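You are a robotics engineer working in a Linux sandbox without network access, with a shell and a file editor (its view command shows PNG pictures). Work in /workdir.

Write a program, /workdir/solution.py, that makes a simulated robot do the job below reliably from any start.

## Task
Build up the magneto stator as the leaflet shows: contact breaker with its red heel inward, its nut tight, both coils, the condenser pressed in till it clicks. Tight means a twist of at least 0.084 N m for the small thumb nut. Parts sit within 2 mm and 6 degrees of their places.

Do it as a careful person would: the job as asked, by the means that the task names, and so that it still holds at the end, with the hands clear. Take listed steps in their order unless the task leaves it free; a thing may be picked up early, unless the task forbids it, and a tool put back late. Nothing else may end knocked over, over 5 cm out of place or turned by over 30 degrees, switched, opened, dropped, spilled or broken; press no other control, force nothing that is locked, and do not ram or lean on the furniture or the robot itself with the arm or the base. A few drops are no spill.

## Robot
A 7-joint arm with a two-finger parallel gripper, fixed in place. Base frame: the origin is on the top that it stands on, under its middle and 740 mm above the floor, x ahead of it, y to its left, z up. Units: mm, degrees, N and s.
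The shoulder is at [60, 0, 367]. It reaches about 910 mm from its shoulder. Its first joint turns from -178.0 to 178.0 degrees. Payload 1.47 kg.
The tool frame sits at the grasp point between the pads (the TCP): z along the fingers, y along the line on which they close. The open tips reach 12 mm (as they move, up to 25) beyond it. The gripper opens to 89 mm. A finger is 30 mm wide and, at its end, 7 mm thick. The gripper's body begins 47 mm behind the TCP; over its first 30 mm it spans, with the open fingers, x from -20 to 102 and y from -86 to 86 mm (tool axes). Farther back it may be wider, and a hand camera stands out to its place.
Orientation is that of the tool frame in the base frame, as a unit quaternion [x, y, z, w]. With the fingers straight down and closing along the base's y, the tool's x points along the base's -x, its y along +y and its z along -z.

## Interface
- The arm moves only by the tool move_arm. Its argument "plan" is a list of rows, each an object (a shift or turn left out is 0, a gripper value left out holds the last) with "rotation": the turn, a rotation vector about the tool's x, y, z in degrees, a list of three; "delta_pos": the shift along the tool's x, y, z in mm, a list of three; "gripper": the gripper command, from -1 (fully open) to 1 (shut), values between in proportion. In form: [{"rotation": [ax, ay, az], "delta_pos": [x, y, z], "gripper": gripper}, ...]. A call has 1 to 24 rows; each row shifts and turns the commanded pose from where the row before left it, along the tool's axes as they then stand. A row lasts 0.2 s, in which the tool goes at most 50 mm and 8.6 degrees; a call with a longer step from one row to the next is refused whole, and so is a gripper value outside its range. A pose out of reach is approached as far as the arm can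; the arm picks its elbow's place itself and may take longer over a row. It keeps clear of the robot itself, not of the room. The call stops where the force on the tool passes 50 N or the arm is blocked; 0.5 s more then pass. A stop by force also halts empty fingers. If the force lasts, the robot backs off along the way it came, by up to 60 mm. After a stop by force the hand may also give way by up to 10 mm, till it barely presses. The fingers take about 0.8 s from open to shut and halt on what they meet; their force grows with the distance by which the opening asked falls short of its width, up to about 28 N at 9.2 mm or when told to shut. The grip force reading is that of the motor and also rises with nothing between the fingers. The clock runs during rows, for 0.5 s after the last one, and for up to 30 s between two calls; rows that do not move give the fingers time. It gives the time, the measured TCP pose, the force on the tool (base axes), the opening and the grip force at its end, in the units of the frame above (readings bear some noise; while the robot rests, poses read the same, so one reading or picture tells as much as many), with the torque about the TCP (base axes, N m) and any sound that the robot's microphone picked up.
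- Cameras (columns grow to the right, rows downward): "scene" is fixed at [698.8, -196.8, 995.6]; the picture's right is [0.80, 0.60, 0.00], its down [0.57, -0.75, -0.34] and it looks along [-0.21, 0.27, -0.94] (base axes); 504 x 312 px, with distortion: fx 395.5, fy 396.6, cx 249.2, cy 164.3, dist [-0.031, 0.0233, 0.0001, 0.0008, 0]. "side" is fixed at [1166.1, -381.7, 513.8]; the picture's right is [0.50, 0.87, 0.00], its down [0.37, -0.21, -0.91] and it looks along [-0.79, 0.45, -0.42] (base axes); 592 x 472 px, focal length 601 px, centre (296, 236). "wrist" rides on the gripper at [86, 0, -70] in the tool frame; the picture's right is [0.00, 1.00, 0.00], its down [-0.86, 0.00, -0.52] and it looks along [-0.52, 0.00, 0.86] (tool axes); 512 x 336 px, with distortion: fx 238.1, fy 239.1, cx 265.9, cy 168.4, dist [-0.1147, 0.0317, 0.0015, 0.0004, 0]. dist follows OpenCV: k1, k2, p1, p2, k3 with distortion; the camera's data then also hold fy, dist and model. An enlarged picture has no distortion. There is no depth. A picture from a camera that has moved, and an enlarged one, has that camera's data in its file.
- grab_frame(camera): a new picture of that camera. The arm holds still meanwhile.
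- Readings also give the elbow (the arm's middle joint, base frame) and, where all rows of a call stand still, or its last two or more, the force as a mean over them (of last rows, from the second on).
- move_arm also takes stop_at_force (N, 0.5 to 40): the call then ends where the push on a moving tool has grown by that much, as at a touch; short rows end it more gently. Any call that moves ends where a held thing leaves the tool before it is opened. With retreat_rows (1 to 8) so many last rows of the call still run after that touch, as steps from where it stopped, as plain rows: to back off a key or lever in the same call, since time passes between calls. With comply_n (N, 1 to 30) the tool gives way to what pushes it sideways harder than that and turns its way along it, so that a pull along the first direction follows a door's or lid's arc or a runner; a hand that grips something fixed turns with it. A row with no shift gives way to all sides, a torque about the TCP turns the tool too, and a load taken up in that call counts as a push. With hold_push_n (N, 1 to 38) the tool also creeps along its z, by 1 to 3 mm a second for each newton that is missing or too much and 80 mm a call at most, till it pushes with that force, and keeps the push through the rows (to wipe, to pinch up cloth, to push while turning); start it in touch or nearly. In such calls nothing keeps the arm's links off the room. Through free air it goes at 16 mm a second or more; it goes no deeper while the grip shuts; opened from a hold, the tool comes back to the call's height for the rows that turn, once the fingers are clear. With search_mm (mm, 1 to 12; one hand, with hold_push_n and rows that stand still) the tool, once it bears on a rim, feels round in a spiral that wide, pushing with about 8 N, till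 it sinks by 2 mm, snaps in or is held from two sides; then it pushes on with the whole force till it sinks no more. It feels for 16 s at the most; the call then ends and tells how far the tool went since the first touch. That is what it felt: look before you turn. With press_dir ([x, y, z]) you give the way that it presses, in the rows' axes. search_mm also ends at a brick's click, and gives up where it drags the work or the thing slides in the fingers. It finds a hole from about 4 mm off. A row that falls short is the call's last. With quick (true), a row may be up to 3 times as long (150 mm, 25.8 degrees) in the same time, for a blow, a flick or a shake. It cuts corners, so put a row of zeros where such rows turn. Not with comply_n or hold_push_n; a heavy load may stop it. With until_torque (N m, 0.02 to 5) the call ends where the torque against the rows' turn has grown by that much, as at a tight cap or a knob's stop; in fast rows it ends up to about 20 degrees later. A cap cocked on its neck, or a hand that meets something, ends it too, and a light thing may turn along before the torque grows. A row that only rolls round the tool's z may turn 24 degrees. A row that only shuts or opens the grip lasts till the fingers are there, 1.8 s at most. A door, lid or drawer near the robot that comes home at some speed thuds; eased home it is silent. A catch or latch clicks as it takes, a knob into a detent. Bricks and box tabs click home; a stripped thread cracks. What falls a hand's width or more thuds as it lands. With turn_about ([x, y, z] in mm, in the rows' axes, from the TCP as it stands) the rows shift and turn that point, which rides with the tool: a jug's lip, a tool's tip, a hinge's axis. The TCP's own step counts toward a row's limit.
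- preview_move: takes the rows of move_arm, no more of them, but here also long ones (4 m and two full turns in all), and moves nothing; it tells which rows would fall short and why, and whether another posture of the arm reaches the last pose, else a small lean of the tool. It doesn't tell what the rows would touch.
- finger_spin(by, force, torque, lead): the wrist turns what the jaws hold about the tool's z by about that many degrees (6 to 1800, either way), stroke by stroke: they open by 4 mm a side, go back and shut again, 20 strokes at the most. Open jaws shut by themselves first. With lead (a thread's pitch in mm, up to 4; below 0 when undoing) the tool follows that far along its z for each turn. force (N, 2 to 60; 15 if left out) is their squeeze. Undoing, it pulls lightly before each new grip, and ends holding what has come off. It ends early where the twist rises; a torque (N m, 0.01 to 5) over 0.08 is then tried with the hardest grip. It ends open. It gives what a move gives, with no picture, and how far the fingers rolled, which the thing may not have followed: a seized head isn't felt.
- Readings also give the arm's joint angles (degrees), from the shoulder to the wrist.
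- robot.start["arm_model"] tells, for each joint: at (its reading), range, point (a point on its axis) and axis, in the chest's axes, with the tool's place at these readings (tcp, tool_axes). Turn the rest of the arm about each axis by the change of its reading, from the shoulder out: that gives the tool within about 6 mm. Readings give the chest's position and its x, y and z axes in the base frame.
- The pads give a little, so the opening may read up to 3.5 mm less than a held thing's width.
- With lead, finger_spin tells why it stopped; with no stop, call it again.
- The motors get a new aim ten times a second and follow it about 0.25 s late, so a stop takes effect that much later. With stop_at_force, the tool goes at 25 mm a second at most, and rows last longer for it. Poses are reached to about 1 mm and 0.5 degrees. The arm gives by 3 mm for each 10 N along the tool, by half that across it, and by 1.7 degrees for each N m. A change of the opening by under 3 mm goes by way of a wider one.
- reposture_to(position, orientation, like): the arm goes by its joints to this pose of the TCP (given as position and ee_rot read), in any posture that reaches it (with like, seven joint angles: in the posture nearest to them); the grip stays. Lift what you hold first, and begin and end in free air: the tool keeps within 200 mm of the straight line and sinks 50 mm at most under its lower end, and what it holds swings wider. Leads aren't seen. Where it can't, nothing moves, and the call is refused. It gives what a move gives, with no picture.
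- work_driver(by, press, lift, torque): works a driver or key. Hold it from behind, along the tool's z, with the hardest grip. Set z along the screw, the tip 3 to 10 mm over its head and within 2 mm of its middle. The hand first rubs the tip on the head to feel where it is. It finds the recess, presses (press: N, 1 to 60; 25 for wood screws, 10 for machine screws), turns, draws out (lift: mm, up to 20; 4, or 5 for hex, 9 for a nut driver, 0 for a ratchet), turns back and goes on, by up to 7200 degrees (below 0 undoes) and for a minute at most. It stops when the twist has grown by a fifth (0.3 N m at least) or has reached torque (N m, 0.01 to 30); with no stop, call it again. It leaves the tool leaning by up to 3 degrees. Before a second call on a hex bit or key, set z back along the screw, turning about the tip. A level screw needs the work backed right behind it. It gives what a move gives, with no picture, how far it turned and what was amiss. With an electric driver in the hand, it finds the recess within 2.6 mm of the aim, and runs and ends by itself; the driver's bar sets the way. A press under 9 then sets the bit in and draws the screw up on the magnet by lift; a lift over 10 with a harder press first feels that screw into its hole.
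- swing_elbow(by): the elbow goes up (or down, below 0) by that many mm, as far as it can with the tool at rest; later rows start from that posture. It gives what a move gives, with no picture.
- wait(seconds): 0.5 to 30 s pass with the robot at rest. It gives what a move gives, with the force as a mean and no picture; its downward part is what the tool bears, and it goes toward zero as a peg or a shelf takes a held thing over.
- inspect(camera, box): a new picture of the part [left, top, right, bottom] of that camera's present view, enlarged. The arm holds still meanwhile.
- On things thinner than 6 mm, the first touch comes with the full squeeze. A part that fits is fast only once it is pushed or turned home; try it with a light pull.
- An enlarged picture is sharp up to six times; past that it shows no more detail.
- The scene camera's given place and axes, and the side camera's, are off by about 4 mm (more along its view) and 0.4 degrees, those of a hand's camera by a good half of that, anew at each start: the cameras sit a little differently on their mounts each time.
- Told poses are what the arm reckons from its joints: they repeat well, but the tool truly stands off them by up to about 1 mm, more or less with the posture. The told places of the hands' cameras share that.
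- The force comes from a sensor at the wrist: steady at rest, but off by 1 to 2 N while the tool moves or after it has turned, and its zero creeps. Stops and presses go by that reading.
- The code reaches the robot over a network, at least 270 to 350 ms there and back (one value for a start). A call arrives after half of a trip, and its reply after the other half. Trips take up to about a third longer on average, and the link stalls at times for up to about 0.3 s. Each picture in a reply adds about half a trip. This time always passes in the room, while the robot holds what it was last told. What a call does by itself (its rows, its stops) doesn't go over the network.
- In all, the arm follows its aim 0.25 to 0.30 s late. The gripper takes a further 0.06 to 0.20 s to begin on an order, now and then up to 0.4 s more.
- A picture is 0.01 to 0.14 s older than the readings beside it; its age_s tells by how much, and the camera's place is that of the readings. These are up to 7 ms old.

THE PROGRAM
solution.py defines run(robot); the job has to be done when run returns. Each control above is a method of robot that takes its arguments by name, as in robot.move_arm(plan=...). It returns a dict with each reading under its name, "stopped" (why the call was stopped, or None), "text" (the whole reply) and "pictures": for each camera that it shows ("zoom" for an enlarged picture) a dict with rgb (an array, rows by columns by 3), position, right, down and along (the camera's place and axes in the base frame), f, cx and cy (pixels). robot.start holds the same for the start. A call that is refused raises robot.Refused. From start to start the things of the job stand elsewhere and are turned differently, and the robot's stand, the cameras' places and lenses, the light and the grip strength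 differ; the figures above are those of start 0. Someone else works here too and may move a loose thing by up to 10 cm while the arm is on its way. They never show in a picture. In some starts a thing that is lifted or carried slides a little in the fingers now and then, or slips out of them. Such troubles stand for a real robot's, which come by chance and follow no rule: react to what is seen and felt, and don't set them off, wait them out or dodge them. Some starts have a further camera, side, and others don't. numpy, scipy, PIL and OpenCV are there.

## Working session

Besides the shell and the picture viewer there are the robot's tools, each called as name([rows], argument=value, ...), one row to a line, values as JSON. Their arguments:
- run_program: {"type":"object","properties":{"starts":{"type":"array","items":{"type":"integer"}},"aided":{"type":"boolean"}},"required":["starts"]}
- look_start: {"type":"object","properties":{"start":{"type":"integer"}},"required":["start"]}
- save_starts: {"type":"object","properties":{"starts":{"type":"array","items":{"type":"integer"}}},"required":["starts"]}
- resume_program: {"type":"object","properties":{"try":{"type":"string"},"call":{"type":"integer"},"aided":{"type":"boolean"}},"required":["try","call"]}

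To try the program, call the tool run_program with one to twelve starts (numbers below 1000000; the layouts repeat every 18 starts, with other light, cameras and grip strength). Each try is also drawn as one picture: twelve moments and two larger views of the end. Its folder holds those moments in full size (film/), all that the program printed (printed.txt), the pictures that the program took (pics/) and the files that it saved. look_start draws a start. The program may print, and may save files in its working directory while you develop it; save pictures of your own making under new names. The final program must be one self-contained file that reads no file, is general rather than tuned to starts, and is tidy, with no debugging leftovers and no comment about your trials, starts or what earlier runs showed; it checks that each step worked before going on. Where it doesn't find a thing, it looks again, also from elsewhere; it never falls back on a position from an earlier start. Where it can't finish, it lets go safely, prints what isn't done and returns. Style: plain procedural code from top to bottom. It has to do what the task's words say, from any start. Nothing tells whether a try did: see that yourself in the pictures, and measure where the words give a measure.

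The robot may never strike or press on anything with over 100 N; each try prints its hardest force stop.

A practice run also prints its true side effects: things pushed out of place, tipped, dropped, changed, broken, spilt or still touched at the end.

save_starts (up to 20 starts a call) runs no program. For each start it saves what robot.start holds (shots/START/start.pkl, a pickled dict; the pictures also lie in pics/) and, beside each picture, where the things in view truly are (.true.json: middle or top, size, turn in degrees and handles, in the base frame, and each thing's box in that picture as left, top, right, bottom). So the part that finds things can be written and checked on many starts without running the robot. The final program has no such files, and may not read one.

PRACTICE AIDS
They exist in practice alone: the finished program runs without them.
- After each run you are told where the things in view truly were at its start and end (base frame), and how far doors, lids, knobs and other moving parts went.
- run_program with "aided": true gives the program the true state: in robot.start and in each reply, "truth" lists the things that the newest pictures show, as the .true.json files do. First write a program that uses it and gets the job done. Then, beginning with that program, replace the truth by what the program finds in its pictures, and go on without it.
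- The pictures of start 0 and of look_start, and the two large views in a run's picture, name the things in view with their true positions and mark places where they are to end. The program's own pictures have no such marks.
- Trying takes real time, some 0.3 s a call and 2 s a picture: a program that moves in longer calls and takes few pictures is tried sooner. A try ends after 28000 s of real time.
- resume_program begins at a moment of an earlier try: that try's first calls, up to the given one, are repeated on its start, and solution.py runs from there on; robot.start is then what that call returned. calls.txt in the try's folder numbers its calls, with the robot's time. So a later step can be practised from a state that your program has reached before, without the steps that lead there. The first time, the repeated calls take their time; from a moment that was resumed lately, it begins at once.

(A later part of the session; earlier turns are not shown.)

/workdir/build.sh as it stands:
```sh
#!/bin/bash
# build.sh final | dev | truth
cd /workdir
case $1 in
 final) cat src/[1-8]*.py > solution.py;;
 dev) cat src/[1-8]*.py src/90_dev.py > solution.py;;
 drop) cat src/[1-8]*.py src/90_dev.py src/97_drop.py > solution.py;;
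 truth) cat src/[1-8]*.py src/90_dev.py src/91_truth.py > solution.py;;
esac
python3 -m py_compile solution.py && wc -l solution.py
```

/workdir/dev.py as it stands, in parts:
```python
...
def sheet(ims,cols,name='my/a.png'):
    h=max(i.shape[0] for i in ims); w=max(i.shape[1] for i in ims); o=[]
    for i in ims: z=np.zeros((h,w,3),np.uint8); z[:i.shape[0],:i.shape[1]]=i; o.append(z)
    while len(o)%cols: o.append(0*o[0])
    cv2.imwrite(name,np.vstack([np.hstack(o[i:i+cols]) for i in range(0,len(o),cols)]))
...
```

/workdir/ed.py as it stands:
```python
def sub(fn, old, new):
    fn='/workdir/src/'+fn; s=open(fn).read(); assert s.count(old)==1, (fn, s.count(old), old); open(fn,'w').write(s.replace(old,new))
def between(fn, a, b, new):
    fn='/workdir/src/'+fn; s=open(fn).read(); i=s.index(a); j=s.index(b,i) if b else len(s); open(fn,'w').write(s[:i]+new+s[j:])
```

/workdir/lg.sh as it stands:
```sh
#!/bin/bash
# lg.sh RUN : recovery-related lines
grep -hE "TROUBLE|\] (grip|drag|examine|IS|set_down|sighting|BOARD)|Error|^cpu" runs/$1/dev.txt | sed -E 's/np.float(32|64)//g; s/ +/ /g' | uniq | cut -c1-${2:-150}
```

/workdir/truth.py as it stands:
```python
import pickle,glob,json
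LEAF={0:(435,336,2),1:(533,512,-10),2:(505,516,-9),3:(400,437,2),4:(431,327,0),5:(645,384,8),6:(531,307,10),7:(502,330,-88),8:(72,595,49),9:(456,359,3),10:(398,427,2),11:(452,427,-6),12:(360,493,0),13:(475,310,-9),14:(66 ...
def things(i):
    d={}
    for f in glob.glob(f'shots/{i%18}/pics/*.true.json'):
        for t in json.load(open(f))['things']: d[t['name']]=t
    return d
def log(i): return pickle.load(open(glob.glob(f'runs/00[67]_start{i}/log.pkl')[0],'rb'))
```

```bash
cd /workdir; ls runs/024_start1 runs/024_start4; for s in 1 4; do tail -3 runs/024_start$s/printed.txt; tail -4 runs/024_start$s/calls.txt; done; for s in 0 15 6 10; do echo == $s; ./lg.sh 024_start$s | grep -v "sighting\|BOARD\|IS " | grep -v "grip.*True" | sed 's/np.True_/T/' | cut -c1-105; done
```

```text
runs/024_start1:
calls.txt
film
film.png
pics
printed.txt
solution.py

runs/024_start4:
calls.txt
film
film.png
pics
printed.txt
solution.py
347 667.2 s inspect
348 668.8 s inspect
349 670.4 s inspect
350 672.2 s inspect
1843 3572.8 s wait
1844 3575.4 s reposture_to
1845 3576.8 s wait
1846 3577.1 s inspect
== 0
[v14] TROUBLE dev drop
[v26] examine contact breaker 0 0.76 [ 441.27 -6.03 8.93 36.69 -18.35 -164.76]
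[v27] TROUBLE the fingers have missed the contact breaker
[v34] examine contact breaker 0 0.91 [ 419.83 58.62 0.07 -0. -0. -141.52]
[v48] TROUBLE dev drop
[v55] examine thumb nut 1 0.74 [ 442.66 100.37 -0.01 -0. -0. -140.85]
[v56] grip thumb nut 61.03 (58, False, 86, 25, array([-14., 68., 0., 146., -43., -81., -27.]))
[v56] set_down thumb nut 86 46.86 [666.76 168.99 30.47 78.33 -57.75 84. ] [ 4.87 59.48 0. 74.68 32.94 56.
[v62] examine thumb nut 0 0.76 [668.37 162.55 19.91 0. 0. 0.88]
[v76] TROUBLE dev drop
[v87] examine condenser 1 0.27 [483.9 -6.33 44.02 0. 0. 107.7 ]
[v97] examine condenser 0 0.17 [606.65 102.45 -0.04 0. 0. 2.63]
[v105] examine condenser 0 0.46 [506.81 -23.11 10.97 0. 0. -2.88]
[v113] examine condenser 1 0.31 [478.42 -6.9 20.02 0. 0. 19.11]
[v137] examine condenser 1 0.19 [562.5 249.75 5.86 0. 0. 2.62]
[v166] examine condenser 1 0.24 [611.91 121.95 26.99 0. 0. 77.34]
[v187] examine condenser 1 0.45 [627.15 259.7 0.07 0. 0. 2.26]
[v337] examine condenser 1 0.22 [477.33 82.31 3.07 -0. -0. -96.37]
[v405] TROUBLE the condenser is not to be seen
[v423] examine condenser 1 0.69 [ 489.93 -2.5 38.9 -34.17 -3.84 -155.94]
[v424] grip condenser 77.18 (24, False, 0, (40.0), array([ 3., 37., 0., 110., -7., 57., -103.]))
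[v424] set_down condenser 0 8.00 [ 649.85 76.56 20. -0. 0. -102.76] [ 7.3 47.58 0. 95.84 -0.25 36.5 -159.
[v432] examine condenser 1 0.73 [ 658.98 74.62 19.96 -0. -0. -102.67]
[v433] grip condenser 0.27 (58, False, 86, 30, array([ -12., 58., 0., 90., 72., 63., -143.]))
[v433] set_down condenser 86 4.83 [652.41 67.51 32.97 -53.95 -73.28 -57.86] [ 16.67 49.05 0. 94.8 -42.3 4
[v441] examine condenser 0 0.79 [649.02 77.01 19.77 0. 0. 0.13]
[v456] TROUBLE dev drop
[v463] examine ignition coil 0 0.85 [316.62 94.74 20.2 0. 0. 70.8 ]
[v479] TROUBLE dev drop
[v486] examine lighting coil 0 0.86 [ 707.99 54.7 19.88 -0. -0. -153.36]
cpu 306.4 wall 1917
== 15
[v8] TROUBLE the plate has moved
[v22] TROUBLE dev drop
[v29] examine contact breaker 1 0.88 [355.68 57.03 19.92 -0. -0. -92.05]
[v30] grip contact breaker 0.57 (58, False, 88, 36, array([ -40., 36., 15., 142., 59., 52., -171.]))
[v30] set_down contact breaker 88 13.74 [617.85 101.4 34.99 -28.83 -84.54 -29.86] [ 16.16 39.57 0. 114.4 
[v35] examine contact breaker 2 0.77 [614.69 103.19 19.98 0. 0. -36.08]
[v36] grip contact breaker 3.01 (25, False, 55, 36, array([ 4., 57., 0., 75., 17., 68., 31.]))
[v36] set_down contact breaker 55 5.98 [618.95 94.34 24.1 -32.32 -48.28 -62.09] [ 20.41 45.29 0. 101.9 -4
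[v41] examine contact breaker 0 0.89 [612.58 109.35 19.97 0. 0. -67.69]
[v43] TROUBLE the contact breaker is not in the fingers
[v50] examine contact breaker 0 0.89 [613.84 109.92 19.91 0. 0. -72.4 ]
[v64] TROUBLE dev drop
[v76] examine thumb nut 0 0.79 [338.81 145.81 19.97 0. 0. 4.66]
[v90] TROUBLE dev drop
[v101] examine condenser 1 0.65 [561.35 38.95 17.4 -14.61 -15.61 163.6 ]
[v102] grip condenser 82.03 (15, False, 0, (30.0), array([ 7., 34., 0., 127., 50., 10., -27.]))
[v102] set_down condenser 0 9.43 [624.37 151.27 20. 0. -0. 172.23] [15.04 45.64 0. 99.11 0.21 35.29 22.92
[v112] examine condenser 1 0.71 [629.75 151.18 19.92 0. 0. 171.97]
[v113] grip condenser 4.96 (58, False, 86, 30, array([ 23., 43., 0., 120., -141., 44., 167.]))
[v113] set_down condenser 86 5.90 [620.32 159.95 32.97 81.88 -54.82 87.8 ] [ 4.89 52.76 0. 86.64 33.16 54
[v123] examine condenser 0 0.82 [624.67 151.51 19.86 0. 0. 0.34]
[v136] TROUBLE dev drop
[v143] examine ignition coil 0 0.89 [ 339.67 -108.37 0.03 0. 0. -79.09]
[v159] TROUBLE dev drop
[v166] examine lighting coil 0 0.85 [515.91 211.31 0.07 0. 0. -17.88]
[v168] TROUBLE the lighting coil has slipped out of the fingers
[v176] examine lighting coil 0 0.86 [515.93 165.8 0.04 0. 0. 146.73]
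[v179] TROUBLE no clear way
[v179] set_down lighting coil 0 3.80 [621.33 150.06 20. 0.01 -0. 142.49] [ 15. 45.45 0. 100.06 0.08 34.2 
[v186] examine lighting coil 0 0.79 [621.68 150.19 19.94 0. 0. 142.56]
[v209] TROUBLE the lighting coil cannot be brought over its seat
[v209] set_down lighting coil 0 4.87 [ 612.85 59.64 20. -0.01 0.01 -157.59] [ 5.94 41.93 0. 106.52 1.43 3
[v216] examine lighting coil 0 0.84 [ 613.49 58.98 19.86 -0. -0. -157.45]
cpu 147.5 wall 1468
== 6
[v14] TROUBLE dev drop
[v21] examine contact breaker 1 0.84 [ 363.29 20.38 19.97 -0. -0. -102.46]
[v22] grip contact breaker 83.40 (0, False, 0, (42.0), array([ 4., 17., 0., 160., 0., 3., -164.]))
[v22] set_down contact breaker 0 15.09 [ 719.35 51.93 20. 0. -0. -126.12] [ 4.21 60.57 0. 71.34 0.25 47.9
[v27] examine contact breaker 1 0.85 [ 719.41 51.79 19.92 -0. -0. -126.18]
[v28] grip contact breaker 0.27 (58, False, 88, 36, array([ -9., 57., 0., 92., 95., 49., -143.]))
[v28] set_down contact breaker 88 5.52 [718.44 -2.25 34.99 -50.14 -77.3 -51.92] [ 9.06 55.49 0. 84.19 -46
[v33] examine contact breaker 2 0.75 [716.6 2.08 19.95 0. 0. -66.42]
[v34] grip contact breaker 67.07 (0, False, 0, (36.5), array([ 0., 59., 0., 73., 0., 48., -113.]))
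[v34] set_down contact breaker 0 3.34 [715.87 4.19 20. -0. 0. -96. ] [ 0.33 58.6 0. 73.77 0.07 47.53 -83.
[v39] examine contact breaker 2 0.76 [715.36 4.14 19.99 -0. -0. -96.56]
[v40] grip contact breaker 2.08 (25, False, 55, 36, array([-8., 60., 0., 73., 32., 52., 68.]))
[v40] set_down contact breaker 55 5.91 [721.33 -9.03 24.09 -31.56 -48.6 -60.62] [ 8.2 55.79 0. 83.34 -46.
[v45] examine contact breaker 0 0.86 [714.52 5.23 19.95 0. 0. -66.15]
[v59] TROUBLE dev drop
[v69] examine thumb nut 0 0.76 [427.55 93.77 -0.05 0. 0. 2.84]
[v83] TROUBLE dev drop
[v91] examine condenser 1 0.69 [523.94 -37.89 0.03 0. 0. 38.09]
[v92] grip condenser 77.15 (0, False, 0, (40.0), array([ -5., 35., 0., 127., 0., 18., -133.]))
[v92] set_down condenser 0 10.89 [659.4 11.68 20. -0. 0. -96.05] [ 1.01 48.47 0. 94.27 0.06 37.15 7.05]
[v101] examine condenser 1 0.70 [658.67 11.44 20.05 -0. -0. -96.01]
[v102] grip condenser 0.24 (58, False, 86, 30, array([ -19., 64., 0., 78., 60., 72., -141.]))
[v102] set_down condenser 86 4.54 [663.53 1.8 32.97 -49.08 -75.55 -52.63] [ 8.82 46.56 0. 100.28 -50.32 3
[v111] examine condenser 0 0.80 [659.38 10.43 19.82 0. 0. 7.54]
[v124] TROUBLE dev drop
[v131] examine ignition coil 0 0.88 [437.04 62.15 0.09 0. 0. -75.13]
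[v132] drag ignition coil 80.73 (array([ 0. , -3. , 44.5 , 23.69, -178.43, -0. ]), array([ 13. , -22.52])
[v137] examine ignition coil 0 0.88 [442.84 49.19 0.06 0. 0. -75.06]
[v138] drag ignition coil 77.60 (array([ -0. , -3. , 44.5 , 109.5 , 142.86, 0. ]), array([-22.52, -13. ])
[v143] examine ignition coil 0 0.87 [421.84 36.21 -0.02 0. 0. -75.02]
[v159] TROUBLE dev drop
[v170] examine lighting coil 0 0.64 [491.03 68.79 31.22 0. 0. -78.98]
cpu 154.8 wall 1375
== 10
[v14] TROUBLE dev drop
[v26] examine contact breaker 3 0.73 [ 211.96 162.94 19.91 -0. -0. -117.04]
[v27] grip contact breaker 88.29 (20, False, 0, (42.0), array([ 49., 14., 0., 159., -10., 27., -4.]))
[v27] set_down contact breaker 0 29.03 [611.98 254.64 20. 0. 0. 150.72] [19.23 60.91 0. 69.37 16.49 64.27
[v36] examine contact breaker 3 0.70 [611.4 255.23 19.89 0. 0. 151.27]
[v37] grip contact breaker 2.75 (25, False, 55, 42, array([ 29., 46., 0., 103., -52., 27., -76.]))
[v37] set_down contact breaker 55 5.64 [621.73 273.34 24.1 29.14 -49.57 55.98] [ 24.66 45.35 0. 104.79 75
[v42] examine contact breaker 0 0.84 [618.22 266.15 20.02 0. 0. 151.25]
[v43] TROUBLE the fingers have missed the contact breaker
[v50] examine contact breaker 0 0.85 [702.04 225.62 19.81 0. 0. 150.5 ]
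[v64] TROUBLE dev drop
[v72] examine thumb nut 1 0.61 [363.04 179.99 -0.04 0. 0. 69.23]
[v73] grip thumb nut 106.93 (0, False, 0, (33.0), array([ 29., 26., 0., 148., 0., 6., -130.]))
[v73] set_down thumb nut 0 10.23 [323.35 243.99 20. 0. 0. 21.95] [ 40.58 20.8 0. 151.15 0.83 8.03 -72.24]
[v78] examine thumb nut 1 0.75 [323.41 244.21 19.99 0. 0. 23.45]
[v79] grip thumb nut 9.72 (58, False, 86, 25, array([ 23., 59., 15., 87., -0., 92., -165.]))
[v79] set_down thumb nut 86 26.74 [330.01 243.08 30.47 -6. -85.85 -6.43] [ 50.62 20.46 0. 148.82 -100.46 
[v88] examine thumb nut 0 0.78 [325.44 244.22 20.05 0. 0. 3.29]
[v102] TROUBLE dev drop
[v114] examine condenser 1 0.67 [560.51 167.75 -0.11 0. 0. 76.69]
[v115] grip condenser 134.44 (20, False, 0, (34.0), array([ 15., 50., 0., 93., 11., 56., -159.]))
[v115] set_down condenser 0 11.76 [ 617.1 265.37 20. -0. 0. -119.13] [ 28.04 47.5 0. 98.28 -37.55 28.39 8
[v125] examine condenser 1 0.68 [ 618.07 265.37 19.96 -0. -0. -118.17]
[v126] grip condenser 0.40 (58, False, 86, 30, array([ 14., 48., 0., 109., 117., 45., -156.]))
[v126] set_down condenser 86 7.81 [625.97 264.89 32.97 0.67 -86. 0.72] [ 23.3 44.34 0. 107.35 -79.14 10.4
[v136] examine condenser 0 0.81 [618.73 264.88 19.67 0. 0. 4.57]
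[v151] TROUBLE dev drop
[v181] examine ignition coil 2 0.51 [395.82 152.09 -0.17 0. 0. 160.99]
[v221] examine ignition coil 0 0.53 [ 392. 154.12 0.2 -0. -0. -107.87]
[v222] drag ignition coil 21.26 (array([ 0. , -3. , 44.5 , 27.96, -177.82, -0. ]), array([ 0., 26.]))
[v229] examine ignition coil 0 0.52 [ 391.78 154.01 0.11 -0. -0. -107.78]
[v230] drag ignition coil 22.01 (array([ -0. , -3. , 44.5 , 177.84, 27.82, 0. ]), array([ 0., 26.]))
[v235] examine ignition coil 2 0.53 [398.92 151.78 -0.14 0. 0. 163.11]
[v236] grip ignition coil 3.00 (0, False, 62, 45.5, array([ 26., 26., 0., 149., 0., 5., -137.]))
[v236] TROUBLE something is in the way of gripping the ignition coil
[v243] examine ignition coil 0 0.87 [ 394.91 154.43 0.11 -0. -0. -106.32]
[v244] grip ignition coil inf False
[v244] drag ignition coil 16.03 (array([ 0. , -3. , 44.5 , 70.8 , -165.49, -0. ]), array([-13. , 22.52]))
[v249] examine ignition coil 0 0.87 [ 382.79 176.73 0.02 -0. -0. -106.26]
[v265] TROUBLE dev drop
[v272] examine lighting coil 1 0.75 [626.87 207.27 16.93 0. 0. -75.37]
[v273] grip lighting coil 71.47 (0, False, 0, (32.0), array([ 7., 51., 15., 92., -19., 39., -163.]))
[v273] set_down lighting coil 0 2.08 [617.8 219.65 20. 0. 0. 90.94] [ 21.48 48.46 0. 94.28 0.01 37.26 -15
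[v278] examine lighting coil 1 0.70 [617.59 219.76 19.73 0. 0. 90.81]
[v279] grip lighting coil 0.57 (0, False, 62, 45.5, array([ 23., 50., 0., 92., 0., 38., -67.]))
[v279] set_down lighting coil 62 3.64 [617.68 231.03 28.83 48.76 -47.95 81.13] [ 3.28 56.99 0. 91.68 76.3
[v284] examine lighting coil 0 0.79 [618.09 220.22 19.8 0. 0. 1.4 ]
cpu 236.6 wall 1792
```

```bash
cd /workdir; ls runs/024_start1/pics | wc -l; ls runs/024_start1/pics | tail -4; ls runs/024_start4/pics | wc -l; grep -c . runs/024_start1/calls.txt; awk '{print $4}' runs/024_start1/calls.txt | sed -n '40,110p' | cut -c1-4 | uniq -c | tr -s ' \n' ' '; echo; ls runs/024_start1/pics | grep png | sed -n '14,40p' | tr '\n' ' '; echo;  ls runs/024_start4/pics | grep png | sed -n '14,40p' | tr '\n' ' '; free -g | head -2
```

```text
540
399_zoom.json
399_zoom.png
400_zoom.json
400_zoom.png
3032
350
 2 move 2 insp 1 move 1 repo 1 wait 11 insp 1 repo 1 wait 12 insp 1 repo 1 wait 24 insp 1 repo 1 wait 1 insp 1 move 1 repo 1 wait 1 move 1 insp 1 move 1 repo 1 wait 1 move 1 insp 
034_zoom.png 055_zoom.png 056_zoom.png 061_zoom.png 062_zoom.png 064_zoom.png 065_zoom.png 066_zoom.png 067_zoom.png 069_zoom.png 070_zoom.png 071_zoom.png 072_zoom.png 074_zoom.png 078_zoom.png 079_zoom.png 080_zoom.png 082_zoom.png 083_zoom.png 084_zoom.png 085_zoom.png 087_zoom.png 088_zoom.png 089_zoom.png 090_zoom.png 092_zoom.png 096_zoom.png 
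034_zoom.png 047_zoom.png 048_zoom.png 053_zoom.png 054_zoom.png 056_zoom.png 057_zoom.png 058_zoom.png 059_zoom.png 061_zoom.png 062_zoom.png 063_zoom.png 065_zoom.png 069_zoom.png 070_zoom.png 072_zoom.png 073_zoom.png 074_zoom.png 075_zoom.png 077_zoom.png 078_zoom.png 079_zoom.png 081_zoom.png 082_zoom.png 086_zoom.png 087_zoom.png 088_zoom.png                total        used        free      shared  buff/cache   available
Mem:               3           0           3           0           0           3
```

```bash
cd /workdir; cat > pics.py <<'E'
# pics.py RUN:n ... -> my/a.png
import sys,glob,cv2
from dev import sheet
ims=[]
for a in sys.argv[1:]:
    if ':' in a: r,a=a.split(':')
    im=cv2.imread(glob.glob('runs/%s/pics/%03d_*.png'%(r,int(a)))[0]); cv2.putText(im,r[4:]+' '+a,(3,14),0,.45,(255,0,255),1); ims.append(im)
sheet(ims,3)
E
python3 pics.py 024_start1:61 62 400 024_start4:53 54 56
```

```text
(no output)
```

View /workdir/my/a.png

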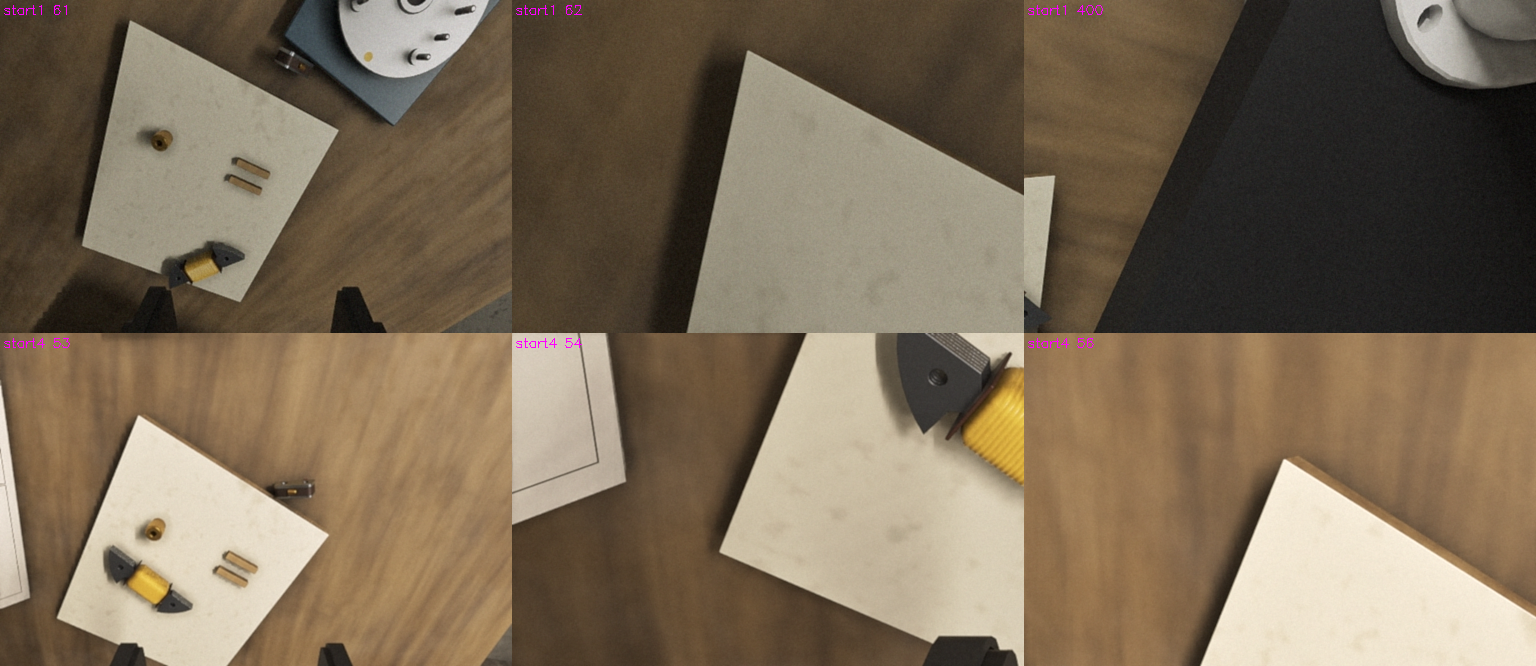

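```bash
cd /workdir
dmesg 2>/dev/null | tail -3; cat /sys/fs/cgroup/memory.events 2>/dev/null | tr '\n' ' '; echo; sed -n '/v41\] examine/,/v43\] TROUBLE/p' runs/024_start15/dev.txt | cut -c1-130 | tail -7; echo; sed -n '/v176\] examine/,/v179\] TROUBLE/p' runs/024_start15/dev.txt | cut -c1-130 | tail -12; echo;  sed -n '/v186\] examine/,/v209\] TROUBLE/p' runs/024_start15/dev.txt | cut -c1-130 | grep -v wait | sed -n '3,28p'
```

```text
  > move_a3 t280 p[615.7, 112.6, 104.9] F[0.1, 0.0, -0.4] Tz0.02 op36.5/0  
  > move_a1 t281 p[615.7, 112.6, 105.0] F[0.2, -0.1, -0.3] Tz0.02 op36.5/0  
  > move_a12 t285 p[615.5, 112.8, 47.4] F[0.3, 0.1, 0.1] Tz0.0 op36.5/0  
  > move_a3 t287 p[615.4, 112.8, 47.4] F[0.2, 0.0, 0.0] Tz-0.01 op23.5/27  
[v43] held contact breaker 0.77 [ 0.85 -0.22 -0.25 -0.91  0.21  0.05]
  > move_a5 t290 p[614.8, 112.8, 105.1] F[-0.1, 0.1, -0.4] Tz0.0 op1.2/2  
[v43] TROUBLE the contact breaker is not in the fingers

[v177] IS lighting coil ([518.0, 168.0, 10.0], 57.0, 0) [517.58 168.31  10.04]
[v177] grip lighting coil 7.14 (0, True, 0, 32, array([  20.,   36.,    0.,  123.,    0.,   21., -127.]))
  > repost t1028 p[516.0, 166.1, 109.7] F[0.0, -0.2, 0.1] Tz0.03 op60.0/0  
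  > wait t1030 p[515.7, 165.9, 109.6] F[-0.1, -0.3, -0.1] Tz0.03 op60.0/0  
  > move_a3 t1032 p[515.7, 165.9, 109.6] F[0.1, -0.3, 0.1] Tz0.03 op31.9/0  
  > move_a1 t1033 p[515.7, 165.9, 109.6] F[0.1, -0.5, -0.1] Tz0.03 op31.9/0  
  > move_a16 t1037 p[515.9, 165.7, 30.8] F[-0.2, 0.1, 0.2] Tz0.0 op31.9/0  
  > move_a3 t1038 p[515.7, 165.6, 30.8] F[-0.2, 0.1, 0.5] Tz0.0 op20.0/28  
[v178] held lighting coil 0.91 [-0.17  0.43  0.07  0.36 -0.38  0.04]
  > move_a7 t1041 p[516.4, 165.9, 108.8] F[-0.2, -0.1, -1.2] Tz-0.01 op20.0/28  
[v179] held lighting coil 0.84 [-0.01  0.17  0.22 -0.07  0.11 -0.01]
[v179] TROUBLE no clear way

[v187] IS lighting coil ([624.0, 152.0, 30.0], 52.0, 0) [623.5  152.57  29.94]
[v187] grip lighting coil 0.09 (0, True, 0, 32, array([  15.,   46.,    0.,  100.,    0.,   35., -128.]))
  > repost t1091 p[621.6, 150.1, 109.4] F[0.1, 0.3, 0.0] Tz0.0 op60.3/0  
  > move_a3 t1094 p[621.4, 150.3, 109.4] F[0.1, 0.3, 0.1] Tz-0.01 op32.5/0  
  > move_a1 t1095 p[621.4, 150.3, 109.4] F[0.1, 0.1, 0.2] Tz-0.01 op32.5/0  
  > move_a12 t1099 p[622.3, 150.2, 52.2] F[-0.1, -0.2, 0.1] Tz0.01 op32.5/0  
  > move_a3 t1101 p[622.1, 150.1, 52.3] F[-0.5, -0.3, 0.1] Tz0.01 op20.0/27  
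[v188] held lighting coil 0.84 [ 0.08 -0.21 -0.06  0.44 -0.3   0.48]
  > move_a5 t1103 p[621.5, 150.2, 109.7] F[0.1, -0.5, -1.3] Tz0.01 op20.0/28  
[v189] held lighting coil 0.86 [ 0.01  0.09  0.64  0.42 -0.27  0.02]
  > repost t1111 p[483.6, 84.8, 110.0] F[0.5, -0.2, -1.4] Tz0.0 op20.0/28  
[v190] held lighting coil 0.93 [-0.11  0.1   0.14  0.18 -0.16 -0.07]
[v191] spot stator plate 6 0.61 [488.78  61.25  -0.13   0.01   0.42 100.78]
  > move_a1 t1115 p[483.6, 85.5, 109.4] F[0.2, -0.4, -1.4] Tz-0.01 op20.0/28  
  > move_a6 t1117 p[483.8, 85.4, 83.0] F[-0.2, 0.8, -0.8] Tz0.0 op20.0/28  
[v192] held lighting coil 0.91 [-0.1   0.29 -0.27  0.01  0.11  0.02]
[v193] spot stator plate 3 0.22 [483.27  60.36  -0.35  -0.44   0.22 100.22]
  > move_a4 t1120 p[484.2, 85.0, 110.2] F[0.0, 0.6, -1.0] Tz0.0 op20.0/27  
  > repost t1121 p[484.1, 85.4, 109.9] F[-0.3, 0.4, -0.9] Tz0.0 op20.0/28  
[v194] held lighting coil 0.95 [-0.01 -0.54 -0.21 -0.09  0.06 -0.01]
[v195] spot stator plate 6 0.28 [481.94  60.09  -0.16  -0.48   0.39 100.73]
[v197] spot stator plate 10 0.63 [488.52  61.38   0.06  -0.     0.36 100.83]
  > repost t1127 p[484.2, 85.1, 110.0] F[-0.1, 0.3, -1.0] Tz-0.01 op20.0/28  
[v198] held lighting coil 0.94 [-0.    0.02 -0.02  0.07 -0.   -0.01]
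[v199] spot stator plate 6 0.42 [487.34  61.07   0.19  -0.05  -0.15 100.88]
  > move_a1 t1130 p[482.6, 84.6, 110.7] F[-0.4, 0.3, -0.9] Tz0.0 op20.0/28  
```

```bash
cd /workdir && cat build.sh && wc -l src/* && cat src/10_head* src/20_models*
```

```text
#!/bin/bash
# build.sh final | dev | truth
cd /workdir
case $1 in
 final) cat src/[1-8]*.py > solution.py;;
 dev) cat src/[1-8]*.py src/90_dev.py > solution.py;;
 drop) cat src/[1-8]*.py src/90_dev.py src/97_drop.py > solution.py;;
 truth) cat src/[1-8]*.py src/90_dev.py src/91_truth.py > solution.py;;
esac
python3 -m py_compile solution.py && wc -l solution.py
   69 src/10_head.py
  236 src/20_models.py
  192 src/30_vision.py
  234 src/40_arm.py
  287 src/50_find.py
  461 src/60_job.py
   35 src/90_dev.py
   12 src/91_truth.py
   39 src/95_exp.py
   25 src/96_exp.py
   43 src/97_drop.py
 1633 total
"""Builds up the magneto stator: breaker, thumb nut, condenser, ignition coil, lighting coil.

Lengths are in mm and angles in degrees. A pose is a 4 x 4 matrix. Each thing has a model of
edges and coloured spots, which is searched for in a picture and then fitted to it.
"""
from functools import cache
from itertools import product
from types import SimpleNamespace

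import cv2
import numpy as np
from scipy.optimize import least_squares
from scipy.spatial.transform import Rotation

inv = np.linalg.inv
norm = np.linalg.norm
UP = np.array([0.0, 0.0, 1.0])


# ---------------------------------------------------------------- geometry

def pose(at=(0, 0, 0), turn=(0, 0, 0)):
    """The pose with a given place and rotation vector."""
    result = np.eye(4)
    result[:3, :3] = Rotation.from_rotvec(np.radians(turn)).as_matrix()
    result[:3, 3] = at
    return result


def flat_pose(x, y, z, yaw=0.0):
    return pose((x, y, z), (0, 0, yaw))


def raised(frame, height):
    return pose((0, 0, height)) @ frame


def carry(frame, points):
    """Points given in a frame, as seen from outside it."""
    return np.asarray(points, float) @ frame[:3, :3].T + frame[:3, 3]


def turn_of(frame):
    return np.degrees(Rotation.from_matrix(frame[:3, :3]).as_rotvec())


def yaw_of(frame):
    return np.degrees(np.arctan2(frame[1, 0], frame[0, 0]))


def tilt_of(frame):
    return np.degrees(np.arccos(np.clip(frame[2, 2], -1, 1)))


def alike(frame, other, distance, angle):
    return norm(frame[:3, 3] - other[:3, 3]) < distance and norm(turn_of(inv(frame) @ other)) < angle


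def unit(vectors):
    return vectors / (norm(vectors, axis=-1, keepdims=True) + 1e-12)


def ramp(value, zero, one):
    return np.clip((value - zero) / (one - zero), 0, 1)


def box_corners(low, high):
    return np.array([(x, y, z) for x in (low[0], high[0]) for y in (low[1], high[1]) for z in (low[2], high[2])], float)


# ---------------------------------------------------------------- models of the things

BLUE, GOLD, RED, GREY, DARK, WHITE, DULL = range(7)
NEAR, FAR = 1, -1
ANY, BRIGHTER, DARKER = (0, 0, 0), (0.7, 0.6, 0.3), (-0.58, -0.58, -0.58)
WARMER, COOLER, REDDER = (0.7, 0.1, -0.8), (-0.7, -0.1, 0.8), (0.8, -0.5, -0.3)


def edge(points, tangents, inside=ANY, weight=1.0, bulge=0.0, half=0, face=0):
    """Edge samples. Outlines run anticlockwise, and `inside` tells how the colour differs within.

    A sample with a bulge lies on a round thing's axis and stands for its silhouette.
    With `half`, an outline counts only on the side NEAR to the camera, or FAR from it.
    With `face`, it lies on the end that looks along x (1) or against it (-1), and counts only from there.
    """
    tangents = unit(np.asarray(tangents, float))
    looks = np.tile([bulge, weight, *inside], (len(points), 1))
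    return np.hstack([points, tangents, looks, half * np.cross(tangents, UP) + (face, 0, 0)])


def ring(x, y, z, radius, count, **look):
    angle = (np.arange(count) + 0.5) * 2 * np.pi / count
    c, s = np.cos(angle), np.sin(angle)
    return edge(np.c_[x + radius * c, y + radius * s, z + 0 * c], np.c_[-s, c, 0 * c], **look)


def line(start, end, count, **look):
    start, end = np.array(start, float), np.array(end, float)
    share = (np.arange(count)[:, None] + 0.5) / count
    return edge(start + share * (end - start), np.tile(end - start, (count, 1)), **look)


def path(corners, z, spacing, **look):
    return np.vstack([line((*a, z), (*b, z), max(1, round(norm(np.subtract(b, a)) / spacing)), **look)
                      for a, b in zip(corners, corners[1:])])


def rectangle(half_x, half_y, z, spacing, corner, **look):
    corners = []
    for quarter, (x, y) in enumerate(((1, 1), (-1, 1), (-1, -1), (1, -1))):
        for angle in np.radians(90 * quarter + np.linspace(0, 90, 1 + round(1.6 * corner / spacing + 0.6))):
            corners.append((x * (half_x - corner) + corner * np.cos(angle), y * (half_y - corner) + corner * np.sin(angle)))
    return path(corners + corners[:1], z, spacing, **look)


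def post(x, y, low, high, radius, count, **look):
    return np.vstack([line((x, y, low), (x, y, high), count, bulge=radius, **look),
                      line((x, y, high), (x, y, low), count, bulge=radius, **look)])


def barrel(start, end, z, radius, **look):
    """The two flanks of a round piece that lies along x."""
    return np.vstack([line((a, 0, z), (b, 0, z), round(end - start), bulge=radius, **look)
                      for a, b in ((start, end), (end, start))])


def hoop(x, y, z, radius, count, span=360, **look):
    """An upright ring round a line along x, or the `span` of it at the top."""
    angle = np.radians(span) * ((np.arange(count) + 0.5) / count - 0.5) * (look.get("face") or 1)
    c, s = np.cos(angle), np.sin(angle)
    return edge(np.c_[x + 0 * c, y - radius * s, z + radius * c], np.c_[0 * c, -c, -s] * (look.get("face") or 1), **look)


def spots(colour, z, places, share, face=0):
    """Places of one colour, which together have that share in a match."""
    return np.array([(x, y, z, colour, share / len(places), face, 0, 0) for x, y in places], float)


def circle(radius, count, x=0.0):
    return [(x + radius * np.cos(a), radius * np.sin(a)) for a in np.arange(count) * 2 * np.pi / count]


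def mirrored(places):
    return [(sx * x, sy * y) for x, y in places for sx in (-1, 1) for sy in (-1, 1)]


def model(name, low, high, top, grain, period, edges, paint, rough=()):
    """`top` is the height of the main face, `grain` the search step, `period` the turn after which
    the thing looks the same (0 if round). Rough edges serve for the search but not for the fit."""
    return SimpleNamespace(name=name, low=np.array(low, float), high=np.array(high, float), top=top, grain=grain,
                           period=period, edges=np.vstack(edges), all_edges=np.vstack([*edges, *rough]),
                           paint=np.vstack(paint))


def breaker_model(side):
    """The heel points along y. It lies towards -x with the right side up (1), and towards +x upside down (-1)."""
    heel = [(side * x, y) for x, y in ((-0.7, 9), (-3, 15.9), (-5.9, 15.9), (-8.2, 9))]
    return model(
        "contact breaker", (-15, -8.5, 0), (15, 16, 10), 10, 0.6, 360,
        [rectangle(14.95, 7.46, 10, 1.2, 3), rectangle(14.95, 7.46, 0, 1.2, 3, half=NEAR, weight=0.7), path(heel, 9.55, 1.5),
         ring(-9 * side, 0, 10, 2.25, 20, inside=DARKER), ring(8 * side, 0, 10, 2.45, 20, inside=DARKER)],
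        [spots(RED, 9.5, [(side * x, y) for x, y in ((-4.5, 10), (-4.5, 12), (-4.5, 14), (-6, 11), (-3, 11))], 0.3),
         spots(GREY, 10, mirrored([(3, 4), (12, 4)]), 0.1)])


POLE = [(20, -5.5), *[(46 * np.sin(a), 25 - 46 * np.cos(a)) for a in np.radians(np.linspace(26.8, 67.8, 12))], (20, 7.8)]


def coil_model(name, colour, other_colour):
    """The holes lie along x, and the straight side faces +y. Top and bottom are alike."""
    edges = [ring(x, 0, 14.5, 2.25, 16, inside=DARKER, weight=1.5) for x in (-27, 27)]
    for outline in (POLE, [(-x, y) for x, y in POLE[::-1]]):
        edges += [path(outline, 14.5, 2), path(outline, 5.5, 3, half=NEAR, weight=0.5)]
    flanges = [line((x, -9, 20.3), (x, 9, 20.3), 8) for x in (-16.4, 16.4)]
    winding = mirrored([(3, 2), (9, 2), (3, 6), (9, 6)])
    paint = [spots(colour, 19.5, winding, 0.3), spots(other_colour, 19.5, winding, -0.2),
             spots(GREY, 14.5, [(-33, 2), (33, 2), (-25, -7), (25, -7)], 0.1)]
    return model(name, (-42.5, -16, 0), (42.5, 10, 20), 14.5, 1.2, 360, edges, paint, flanges)


PLATE = model(
    "stator plate", (-65, -56, 0), (65, 56, 52), 31, 1.5, 360,
    [ring(0, 0, 30.85, 48.6, 120, inside=BRIGHTER), ring(-43, 0, 31.1, 3, 16, inside=WARMER, weight=2),
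     ring(43, 0, 31.1, 3, 16, inside=WARMER, weight=2), ring(0, 0, 35.1, 7.87, 24, inside=DARKER),
     ring(0, 0, 35, 11.14, 24, weight=0.5), ring(0, 33, 39.05, 12.47, 32), ring(0, 33, 39.05, 10.48, 28),
     *[post(x, y, 41, 50, 2, 5) for x, y in mirrored([(25, 27)])],
     rectangle(64.7, 55.75, 15.35, 5, 3, inside=COOLER, weight=0.7)],
    [spots(BLUE, 16, mirrored([(58, 49), (58, 33), (42, 49)]), 0.25), spots(GREY, 31, circle(20, 8), 0.05),
     spots(DARK, 35, circle(3, 4), 0.05), spots(GOLD, 31, circle(1, 3, -43), 0.08),
     spots(RED, 31, circle(1, 3, 43), 0.08)])
# The plate's base, disc, boss, socket and pins as solids: low corner, high corner, rounding, the gap to keep.
PLATE.solids = [((-65, -56, 0), (65, 56, 15.4), 0, 2), ((0, 0, 0), (0, 0, 31), 48.6, 2), ((0, 0, 0), (0, 0, 35), 11.2, 2),
                ((0, 33, 0), (0, 33, 39), 12.5, 3),
                *[((x, y, 0), (x, y, 50), 2.5, 4) for x, y in mirrored([(25, 27)]) + [(-9, -31), (8, -31)]]]
BREAKER = breaker_model(1)
NUT = model(
    "thumb nut", (-6.5, -6.5, 0), (6.5, 6.5, 21), 21, 0.3, 0,
    [ring(0, 0, 20.57, 2.25, 24, inside=DARKER, half=FAR), ring(0, 0, 21, 2.66, 24), ring(0, 0, 21, 5.29, 40),
     post(0, 0, 7, 19, 6.58, 10, inside=WARMER), ring(0, 0, 0.3, 5.83, 24, inside=WARMER, half=NEAR)],
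    [spots(GOLD, 21, circle(4, 8), 0.2), spots(GOLD, 10, circle(2, 4), 0.15), spots(DARK, 21, circle(0.7, 3), 0.1)])
CONDENSER = model(
    "condenser", (-9, -9, 0), (9, 9, 28), 25.6, 0.4, 0,
    [ring(0, 0, 25.62, 7.55, 48, inside=DARKER, half=FAR), ring(0, 0, 24.95, 7.55, 48, inside=DARKER, half=NEAR),
     ring(0, 0, 27.56, 2.45, 24, inside=WARMER, half=FAR), ring(0, 0, 25.62, 2.45, 24, inside=WARMER, half=NEAR),
     ring(0, 0, 24.95, 8.45, 32, weight=0.5, half=NEAR), ring(0, 0, 24.3, 9.05, 40, weight=0.5),
     post(0, 0, 3, 22, 9.05, 12), ring(0, 0, 0.96, 9.05, 32, half=NEAR)],
    [spots(GOLD, 28, circle(0.8, 3), 0.2), spots(DARK, 25.6, circle(5.3, 8), 0.15), spots(GREY, 25.6, circle(6, 8), 0.1)])
IGNITION = coil_model("ignition coil", GOLD, RED)
LIGHTING = coil_model("lighting coil", RED, GOLD)
BOARD = model(
    "board", (-100, -85, 0), (100, 85, 20), 20, 4.0, 180,
    [rectangle(100, 85, 20, 6, 4, inside=BRIGHTER)],
    [spots(WHITE, 20, mirrored([(88, 73), (88, 25), (45, 73), (0, 73), (45, 25)]), 0.3),
     spots(DULL, 20, mirrored([(116, 60), (116, 20), (75, 101), (25, 101)]), 0.25)])


# The leaflet leans back from its lower edge, which runs along x. Only its lower row of pictures is modelled.
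LEAFLET_FACE = pose(turn=(61, 0, 0))
LEAFLET = model(
    "leaflet", (-210, 0, 0), (210, 193, 265), 0, 6.0, 360,
    [path([(-210, 90), (-210, 0), (210, 0), (210, 90)], 0, 10, inside=BRIGHTER)],
    [spots(WHITE, 0, [(x, 10) for x in range(-190, 191, 38)] + [(x, 118) for x in (-155, -55, 45)], 0.25),
     spots(DULL, 0, [(x, -22) for x in range(-190, 191, 38)], 0.1), spots(GREY, 0, [(-150, 60), (-50, 60)], 0.1),
     spots(DARK, 0, [(20, 62), (75, 55), (118, 40), (185, 40), (118, 95), (185, 95)], 0.15)])
for table in (LEAFLET.all_edges[:, :3], LEAFLET.all_edges[:, 3:6], LEAFLET.paint[:, :3]):
    table[:] = carry(LEAFLET_FACE, table)


def fitting(part, seat, width, grip, entry, caught, floor, push):
    """How a part is put on. Its `seat` is given on the plate, whose x points to the orange dot and whose y
    to the socket. The pads hold it `width` apart, with the middle of their tips at `grip`. It meets the plate
    `entry` over its seat and stays on by itself below `caught`. The finger tips keep above `floor`."""
    vars(part).update(seat=seat, width=width, grip=grip, entry=entry, caught=caught, floor=floor, push=push,
                      rests=[part], turn=0)
    return part


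PARTS = (fitting(BREAKER, flat_pose(0, -31, 31), 24, (-2, 4, 2.5), entry=18, caught=11, floor=36, push=10),
         fitting(NUT, flat_pose(8, -31, 41), 13, (0, 0, 13), entry=8, caught=5.8, floor=53.5, push=7),
         fitting(CONDENSER, flat_pose(0, 33, 31), 18, (0, 0, 13), entry=8, caught=4, floor=36, push=14),
         fitting(IGNITION, flat_pose(-25, 0, 32, -90), 20, (0, 0, 6.5), entry=14.5, caught=11, floor=41.5, push=10),
         fitting(LIGHTING, flat_pose(25, 0, 32, 90), 20, (0, 0, 6.5), entry=14.5, caught=11, floor=41.5, push=10))

# The radius of what the breaker and the nut rest on at first: two rails and a peg.
HOLDERS = {BREAKER.name: 22, NUT.name: 2}


def fallen(part, rest, width, grip, lean, turn):
    """Notes another way that a part may lie, and how it is righted: the pads hold it `width` apart across its y,
    with the middle of their tips at `grip` and the hand leaning towards +x. Then +x is turned up by `turn`."""
    part.rests.append(rest)
    vars(rest).update(width=width, grip=grip, lean=lean, turn=turn)


def coil_on_edge(coil, colour, other_colour, up):
    """A coil that stands on its straight side (1) or on the tips of its poles (-1)."""
    middle = 13 - 3 * up
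    rim = [(length, middle - up * y) for length, y in (POLE[1:-1] if up > 0 else POLE[-2:])]
    edges = [line((x, end * a[0], a[1]), (x, end * b[0], b[1]), max(1, round(abs(b[0] - a[0]) / 2)))
             for a, b in zip(rim, rim[1:]) for x, end in mirrored([(4.5, 1)])]
    edges += [line((-4.5, end * y, z), (4.5, end * y, z), 6) for y, z in (rim[0], rim[-1]) for end in (-1, 1)]
    edges += [line((-10, y, middle + 10), (10, y, middle + 10), 10) for y in (-16.4, 16.4)]
    edges += [line((x, -14 * np.sign(x), middle + 5.5), (x, 14 * np.sign(x), middle + 5.5), 14, bulge=4, inside=WARMER)
              for x in (-5.5, 5.5)]
    edges += [hoop(4.5 * face, y, middle, 2.25, 8, inside=DARKER, face=face) for face, y in mirrored([(1, 27)])]
    winding = mirrored([(2, 3), (2, 9), (6, 3), (6, 9)])
    paint = [spots(colour, middle + 9.5, winding, 0.3), spots(other_colour, middle + 9.5, winding, -0.2),
             spots(GREY, 22, mirrored([(2, 27)]), 0.1)]
    return model(coil.name, (-10, -42.5, 0), (10, 42.5, 26), 20, 1.2, 180, edges, paint)


fallen(NUT, model(
    NUT.name, (-10.5, -6.5, 0), (10.5, 6.5, 13), 10, 0.35, 360,
    [barrel(-10, -4, 6.5, 5.83, weight=2), barrel(-3, 9, 6.5, 6.55), hoop(-10.2, 0, 6.5, 5.83, 12, 130),
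     hoop(-3.7, 0, 6.5, 6.3, 12, 130), hoop(9.5, 0, 6.5, 6.5, 12, 130), hoop(10.5, 0, 6.5, 2.5, 10, face=1),
     hoop(-10.5, 0, 6.5, 2.5, 10, face=-1)],
    [spots(GOLD, 12, mirrored([(2, 2.5), (7, 2.5)]), 0.3)],
    [line((-2, y, 12.3), (8, y, 12.3), 6) for y in (-3, -1, 1, 3)]), 13, (-3, 0, 0), lean=58, turn=86)
fallen(CONDENSER, model(
    CONDENSER.name, (-13, -9, 0), (15, 9, 18), 14, 0.45, 360,
    [barrel(-11, 11, 9, 9.05), hoop(-12, 0, 9, 9, 16, 130), hoop(11.3, 0, 9, 9, 16, 130), hoop(-13, 0, 9, 8.3, 16, face=-1),
     hoop(12.6, 0, 9, 7.55, 16, 130), hoop(14.5, 0, 9, 2.45, 12, 240, weight=2), barrel(12.6, 14.4, 9, 2.45, weight=2)],
    [spots(GREY, 17, mirrored([(3, 3), (9, 3)]), 0.15), spots(GOLD, 10, circle(0.5, 3, 14), 0.15),
     spots(GOLD, 10, circle(0.5, 3, -14.5), -0.1), spots(DARK, 11, [(12.6, -5), (12.6, 5)], 0.1, face=1),
     spots(GREY, 9, [(-13, -5), (-13, 0), (-13, 5)], 0.1, face=-1)]),
    18, (-4, 0, 0), lean=58, turn=86)
fallen(BREAKER, breaker_model(-1), 24, (-5, 4, 0), lean=58, turn=88)
fallen(BREAKER, model(
    BREAKER.name, (-5, -8.5, 0), (5, 16, 30), 28, 0.6, 360,
    [*[line((x, -5, 30), (x, 5, 30), 8) for x in (-5, 5)], *[line((-5, y, 29), (5, y, 29), 8) for y in (-6.8, 6.8)],
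     *[line((x, 8, 23.3), (x, 15.9, 21), 6) for x in (-4.5, 4.5)], line((-4.5, 15.9, 20.5), (4.5, 15.9, 20.5), 8),
     *[hoop(5 * face, 0, z, 2.3, 10, inside=DARKER, face=face) for face in (-1, 1) for z in (7, 24)],
     *[line((5 * face, y, 3), (5 * face, y, 27), 10, face=face) for face, y in mirrored([(1, 7.46)])]],
    [spots(RED, 22, [(x, y) for x in (-2.5, 0, 2.5) for y in (12, 14.5)], 0.3)]), 24, (0, 4, 14), lean=25, turn=55)
fallen(BREAKER, model(
    BREAKER.name, (-5, -15, 0), (5, 15, 24), 16, 0.6, 360,
    [*[line((x, -12, 16), (x, 12, 16), 18) for x in (-5, 5)], *[line((-5, y, 15), (5, y, 15), 8) for y in (-14.2, 14.2)],
     *[line((x, -4.5 + 3.7 * end, 17.5), (x, -4.5 + 1.5 * end, 24.3), 4) for x, end in mirrored([(4.5, 1)])],
     *[line((-4.5, y, 24.3), (4.5, y, 24.3), 6) for y in (-5.9, -3)],
     *[hoop(5 * face, y, 8.4, 2.3, 10, inside=DARKER, face=face) for face in (-1, 1) for y in (-9, 8)]],
    [spots(RED, 23, [(x, y) for x in (-2.5, 0, 2.5) for y in (-5.5, -3.5)], 0.3)]), 30, (3, 0, 0), lean=25, turn=55)
for side in (1, -1):
    fallen(IGNITION, coil_on_edge(IGNITION, GOLD, RED, side), 33.5, (20.7, 0, 0), lean=0, turn=62)
    fallen(LIGHTING, coil_on_edge(LIGHTING, RED, GOLD, side), 33.5, (20.7, 0, 0), lean=0, turn=62)
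```

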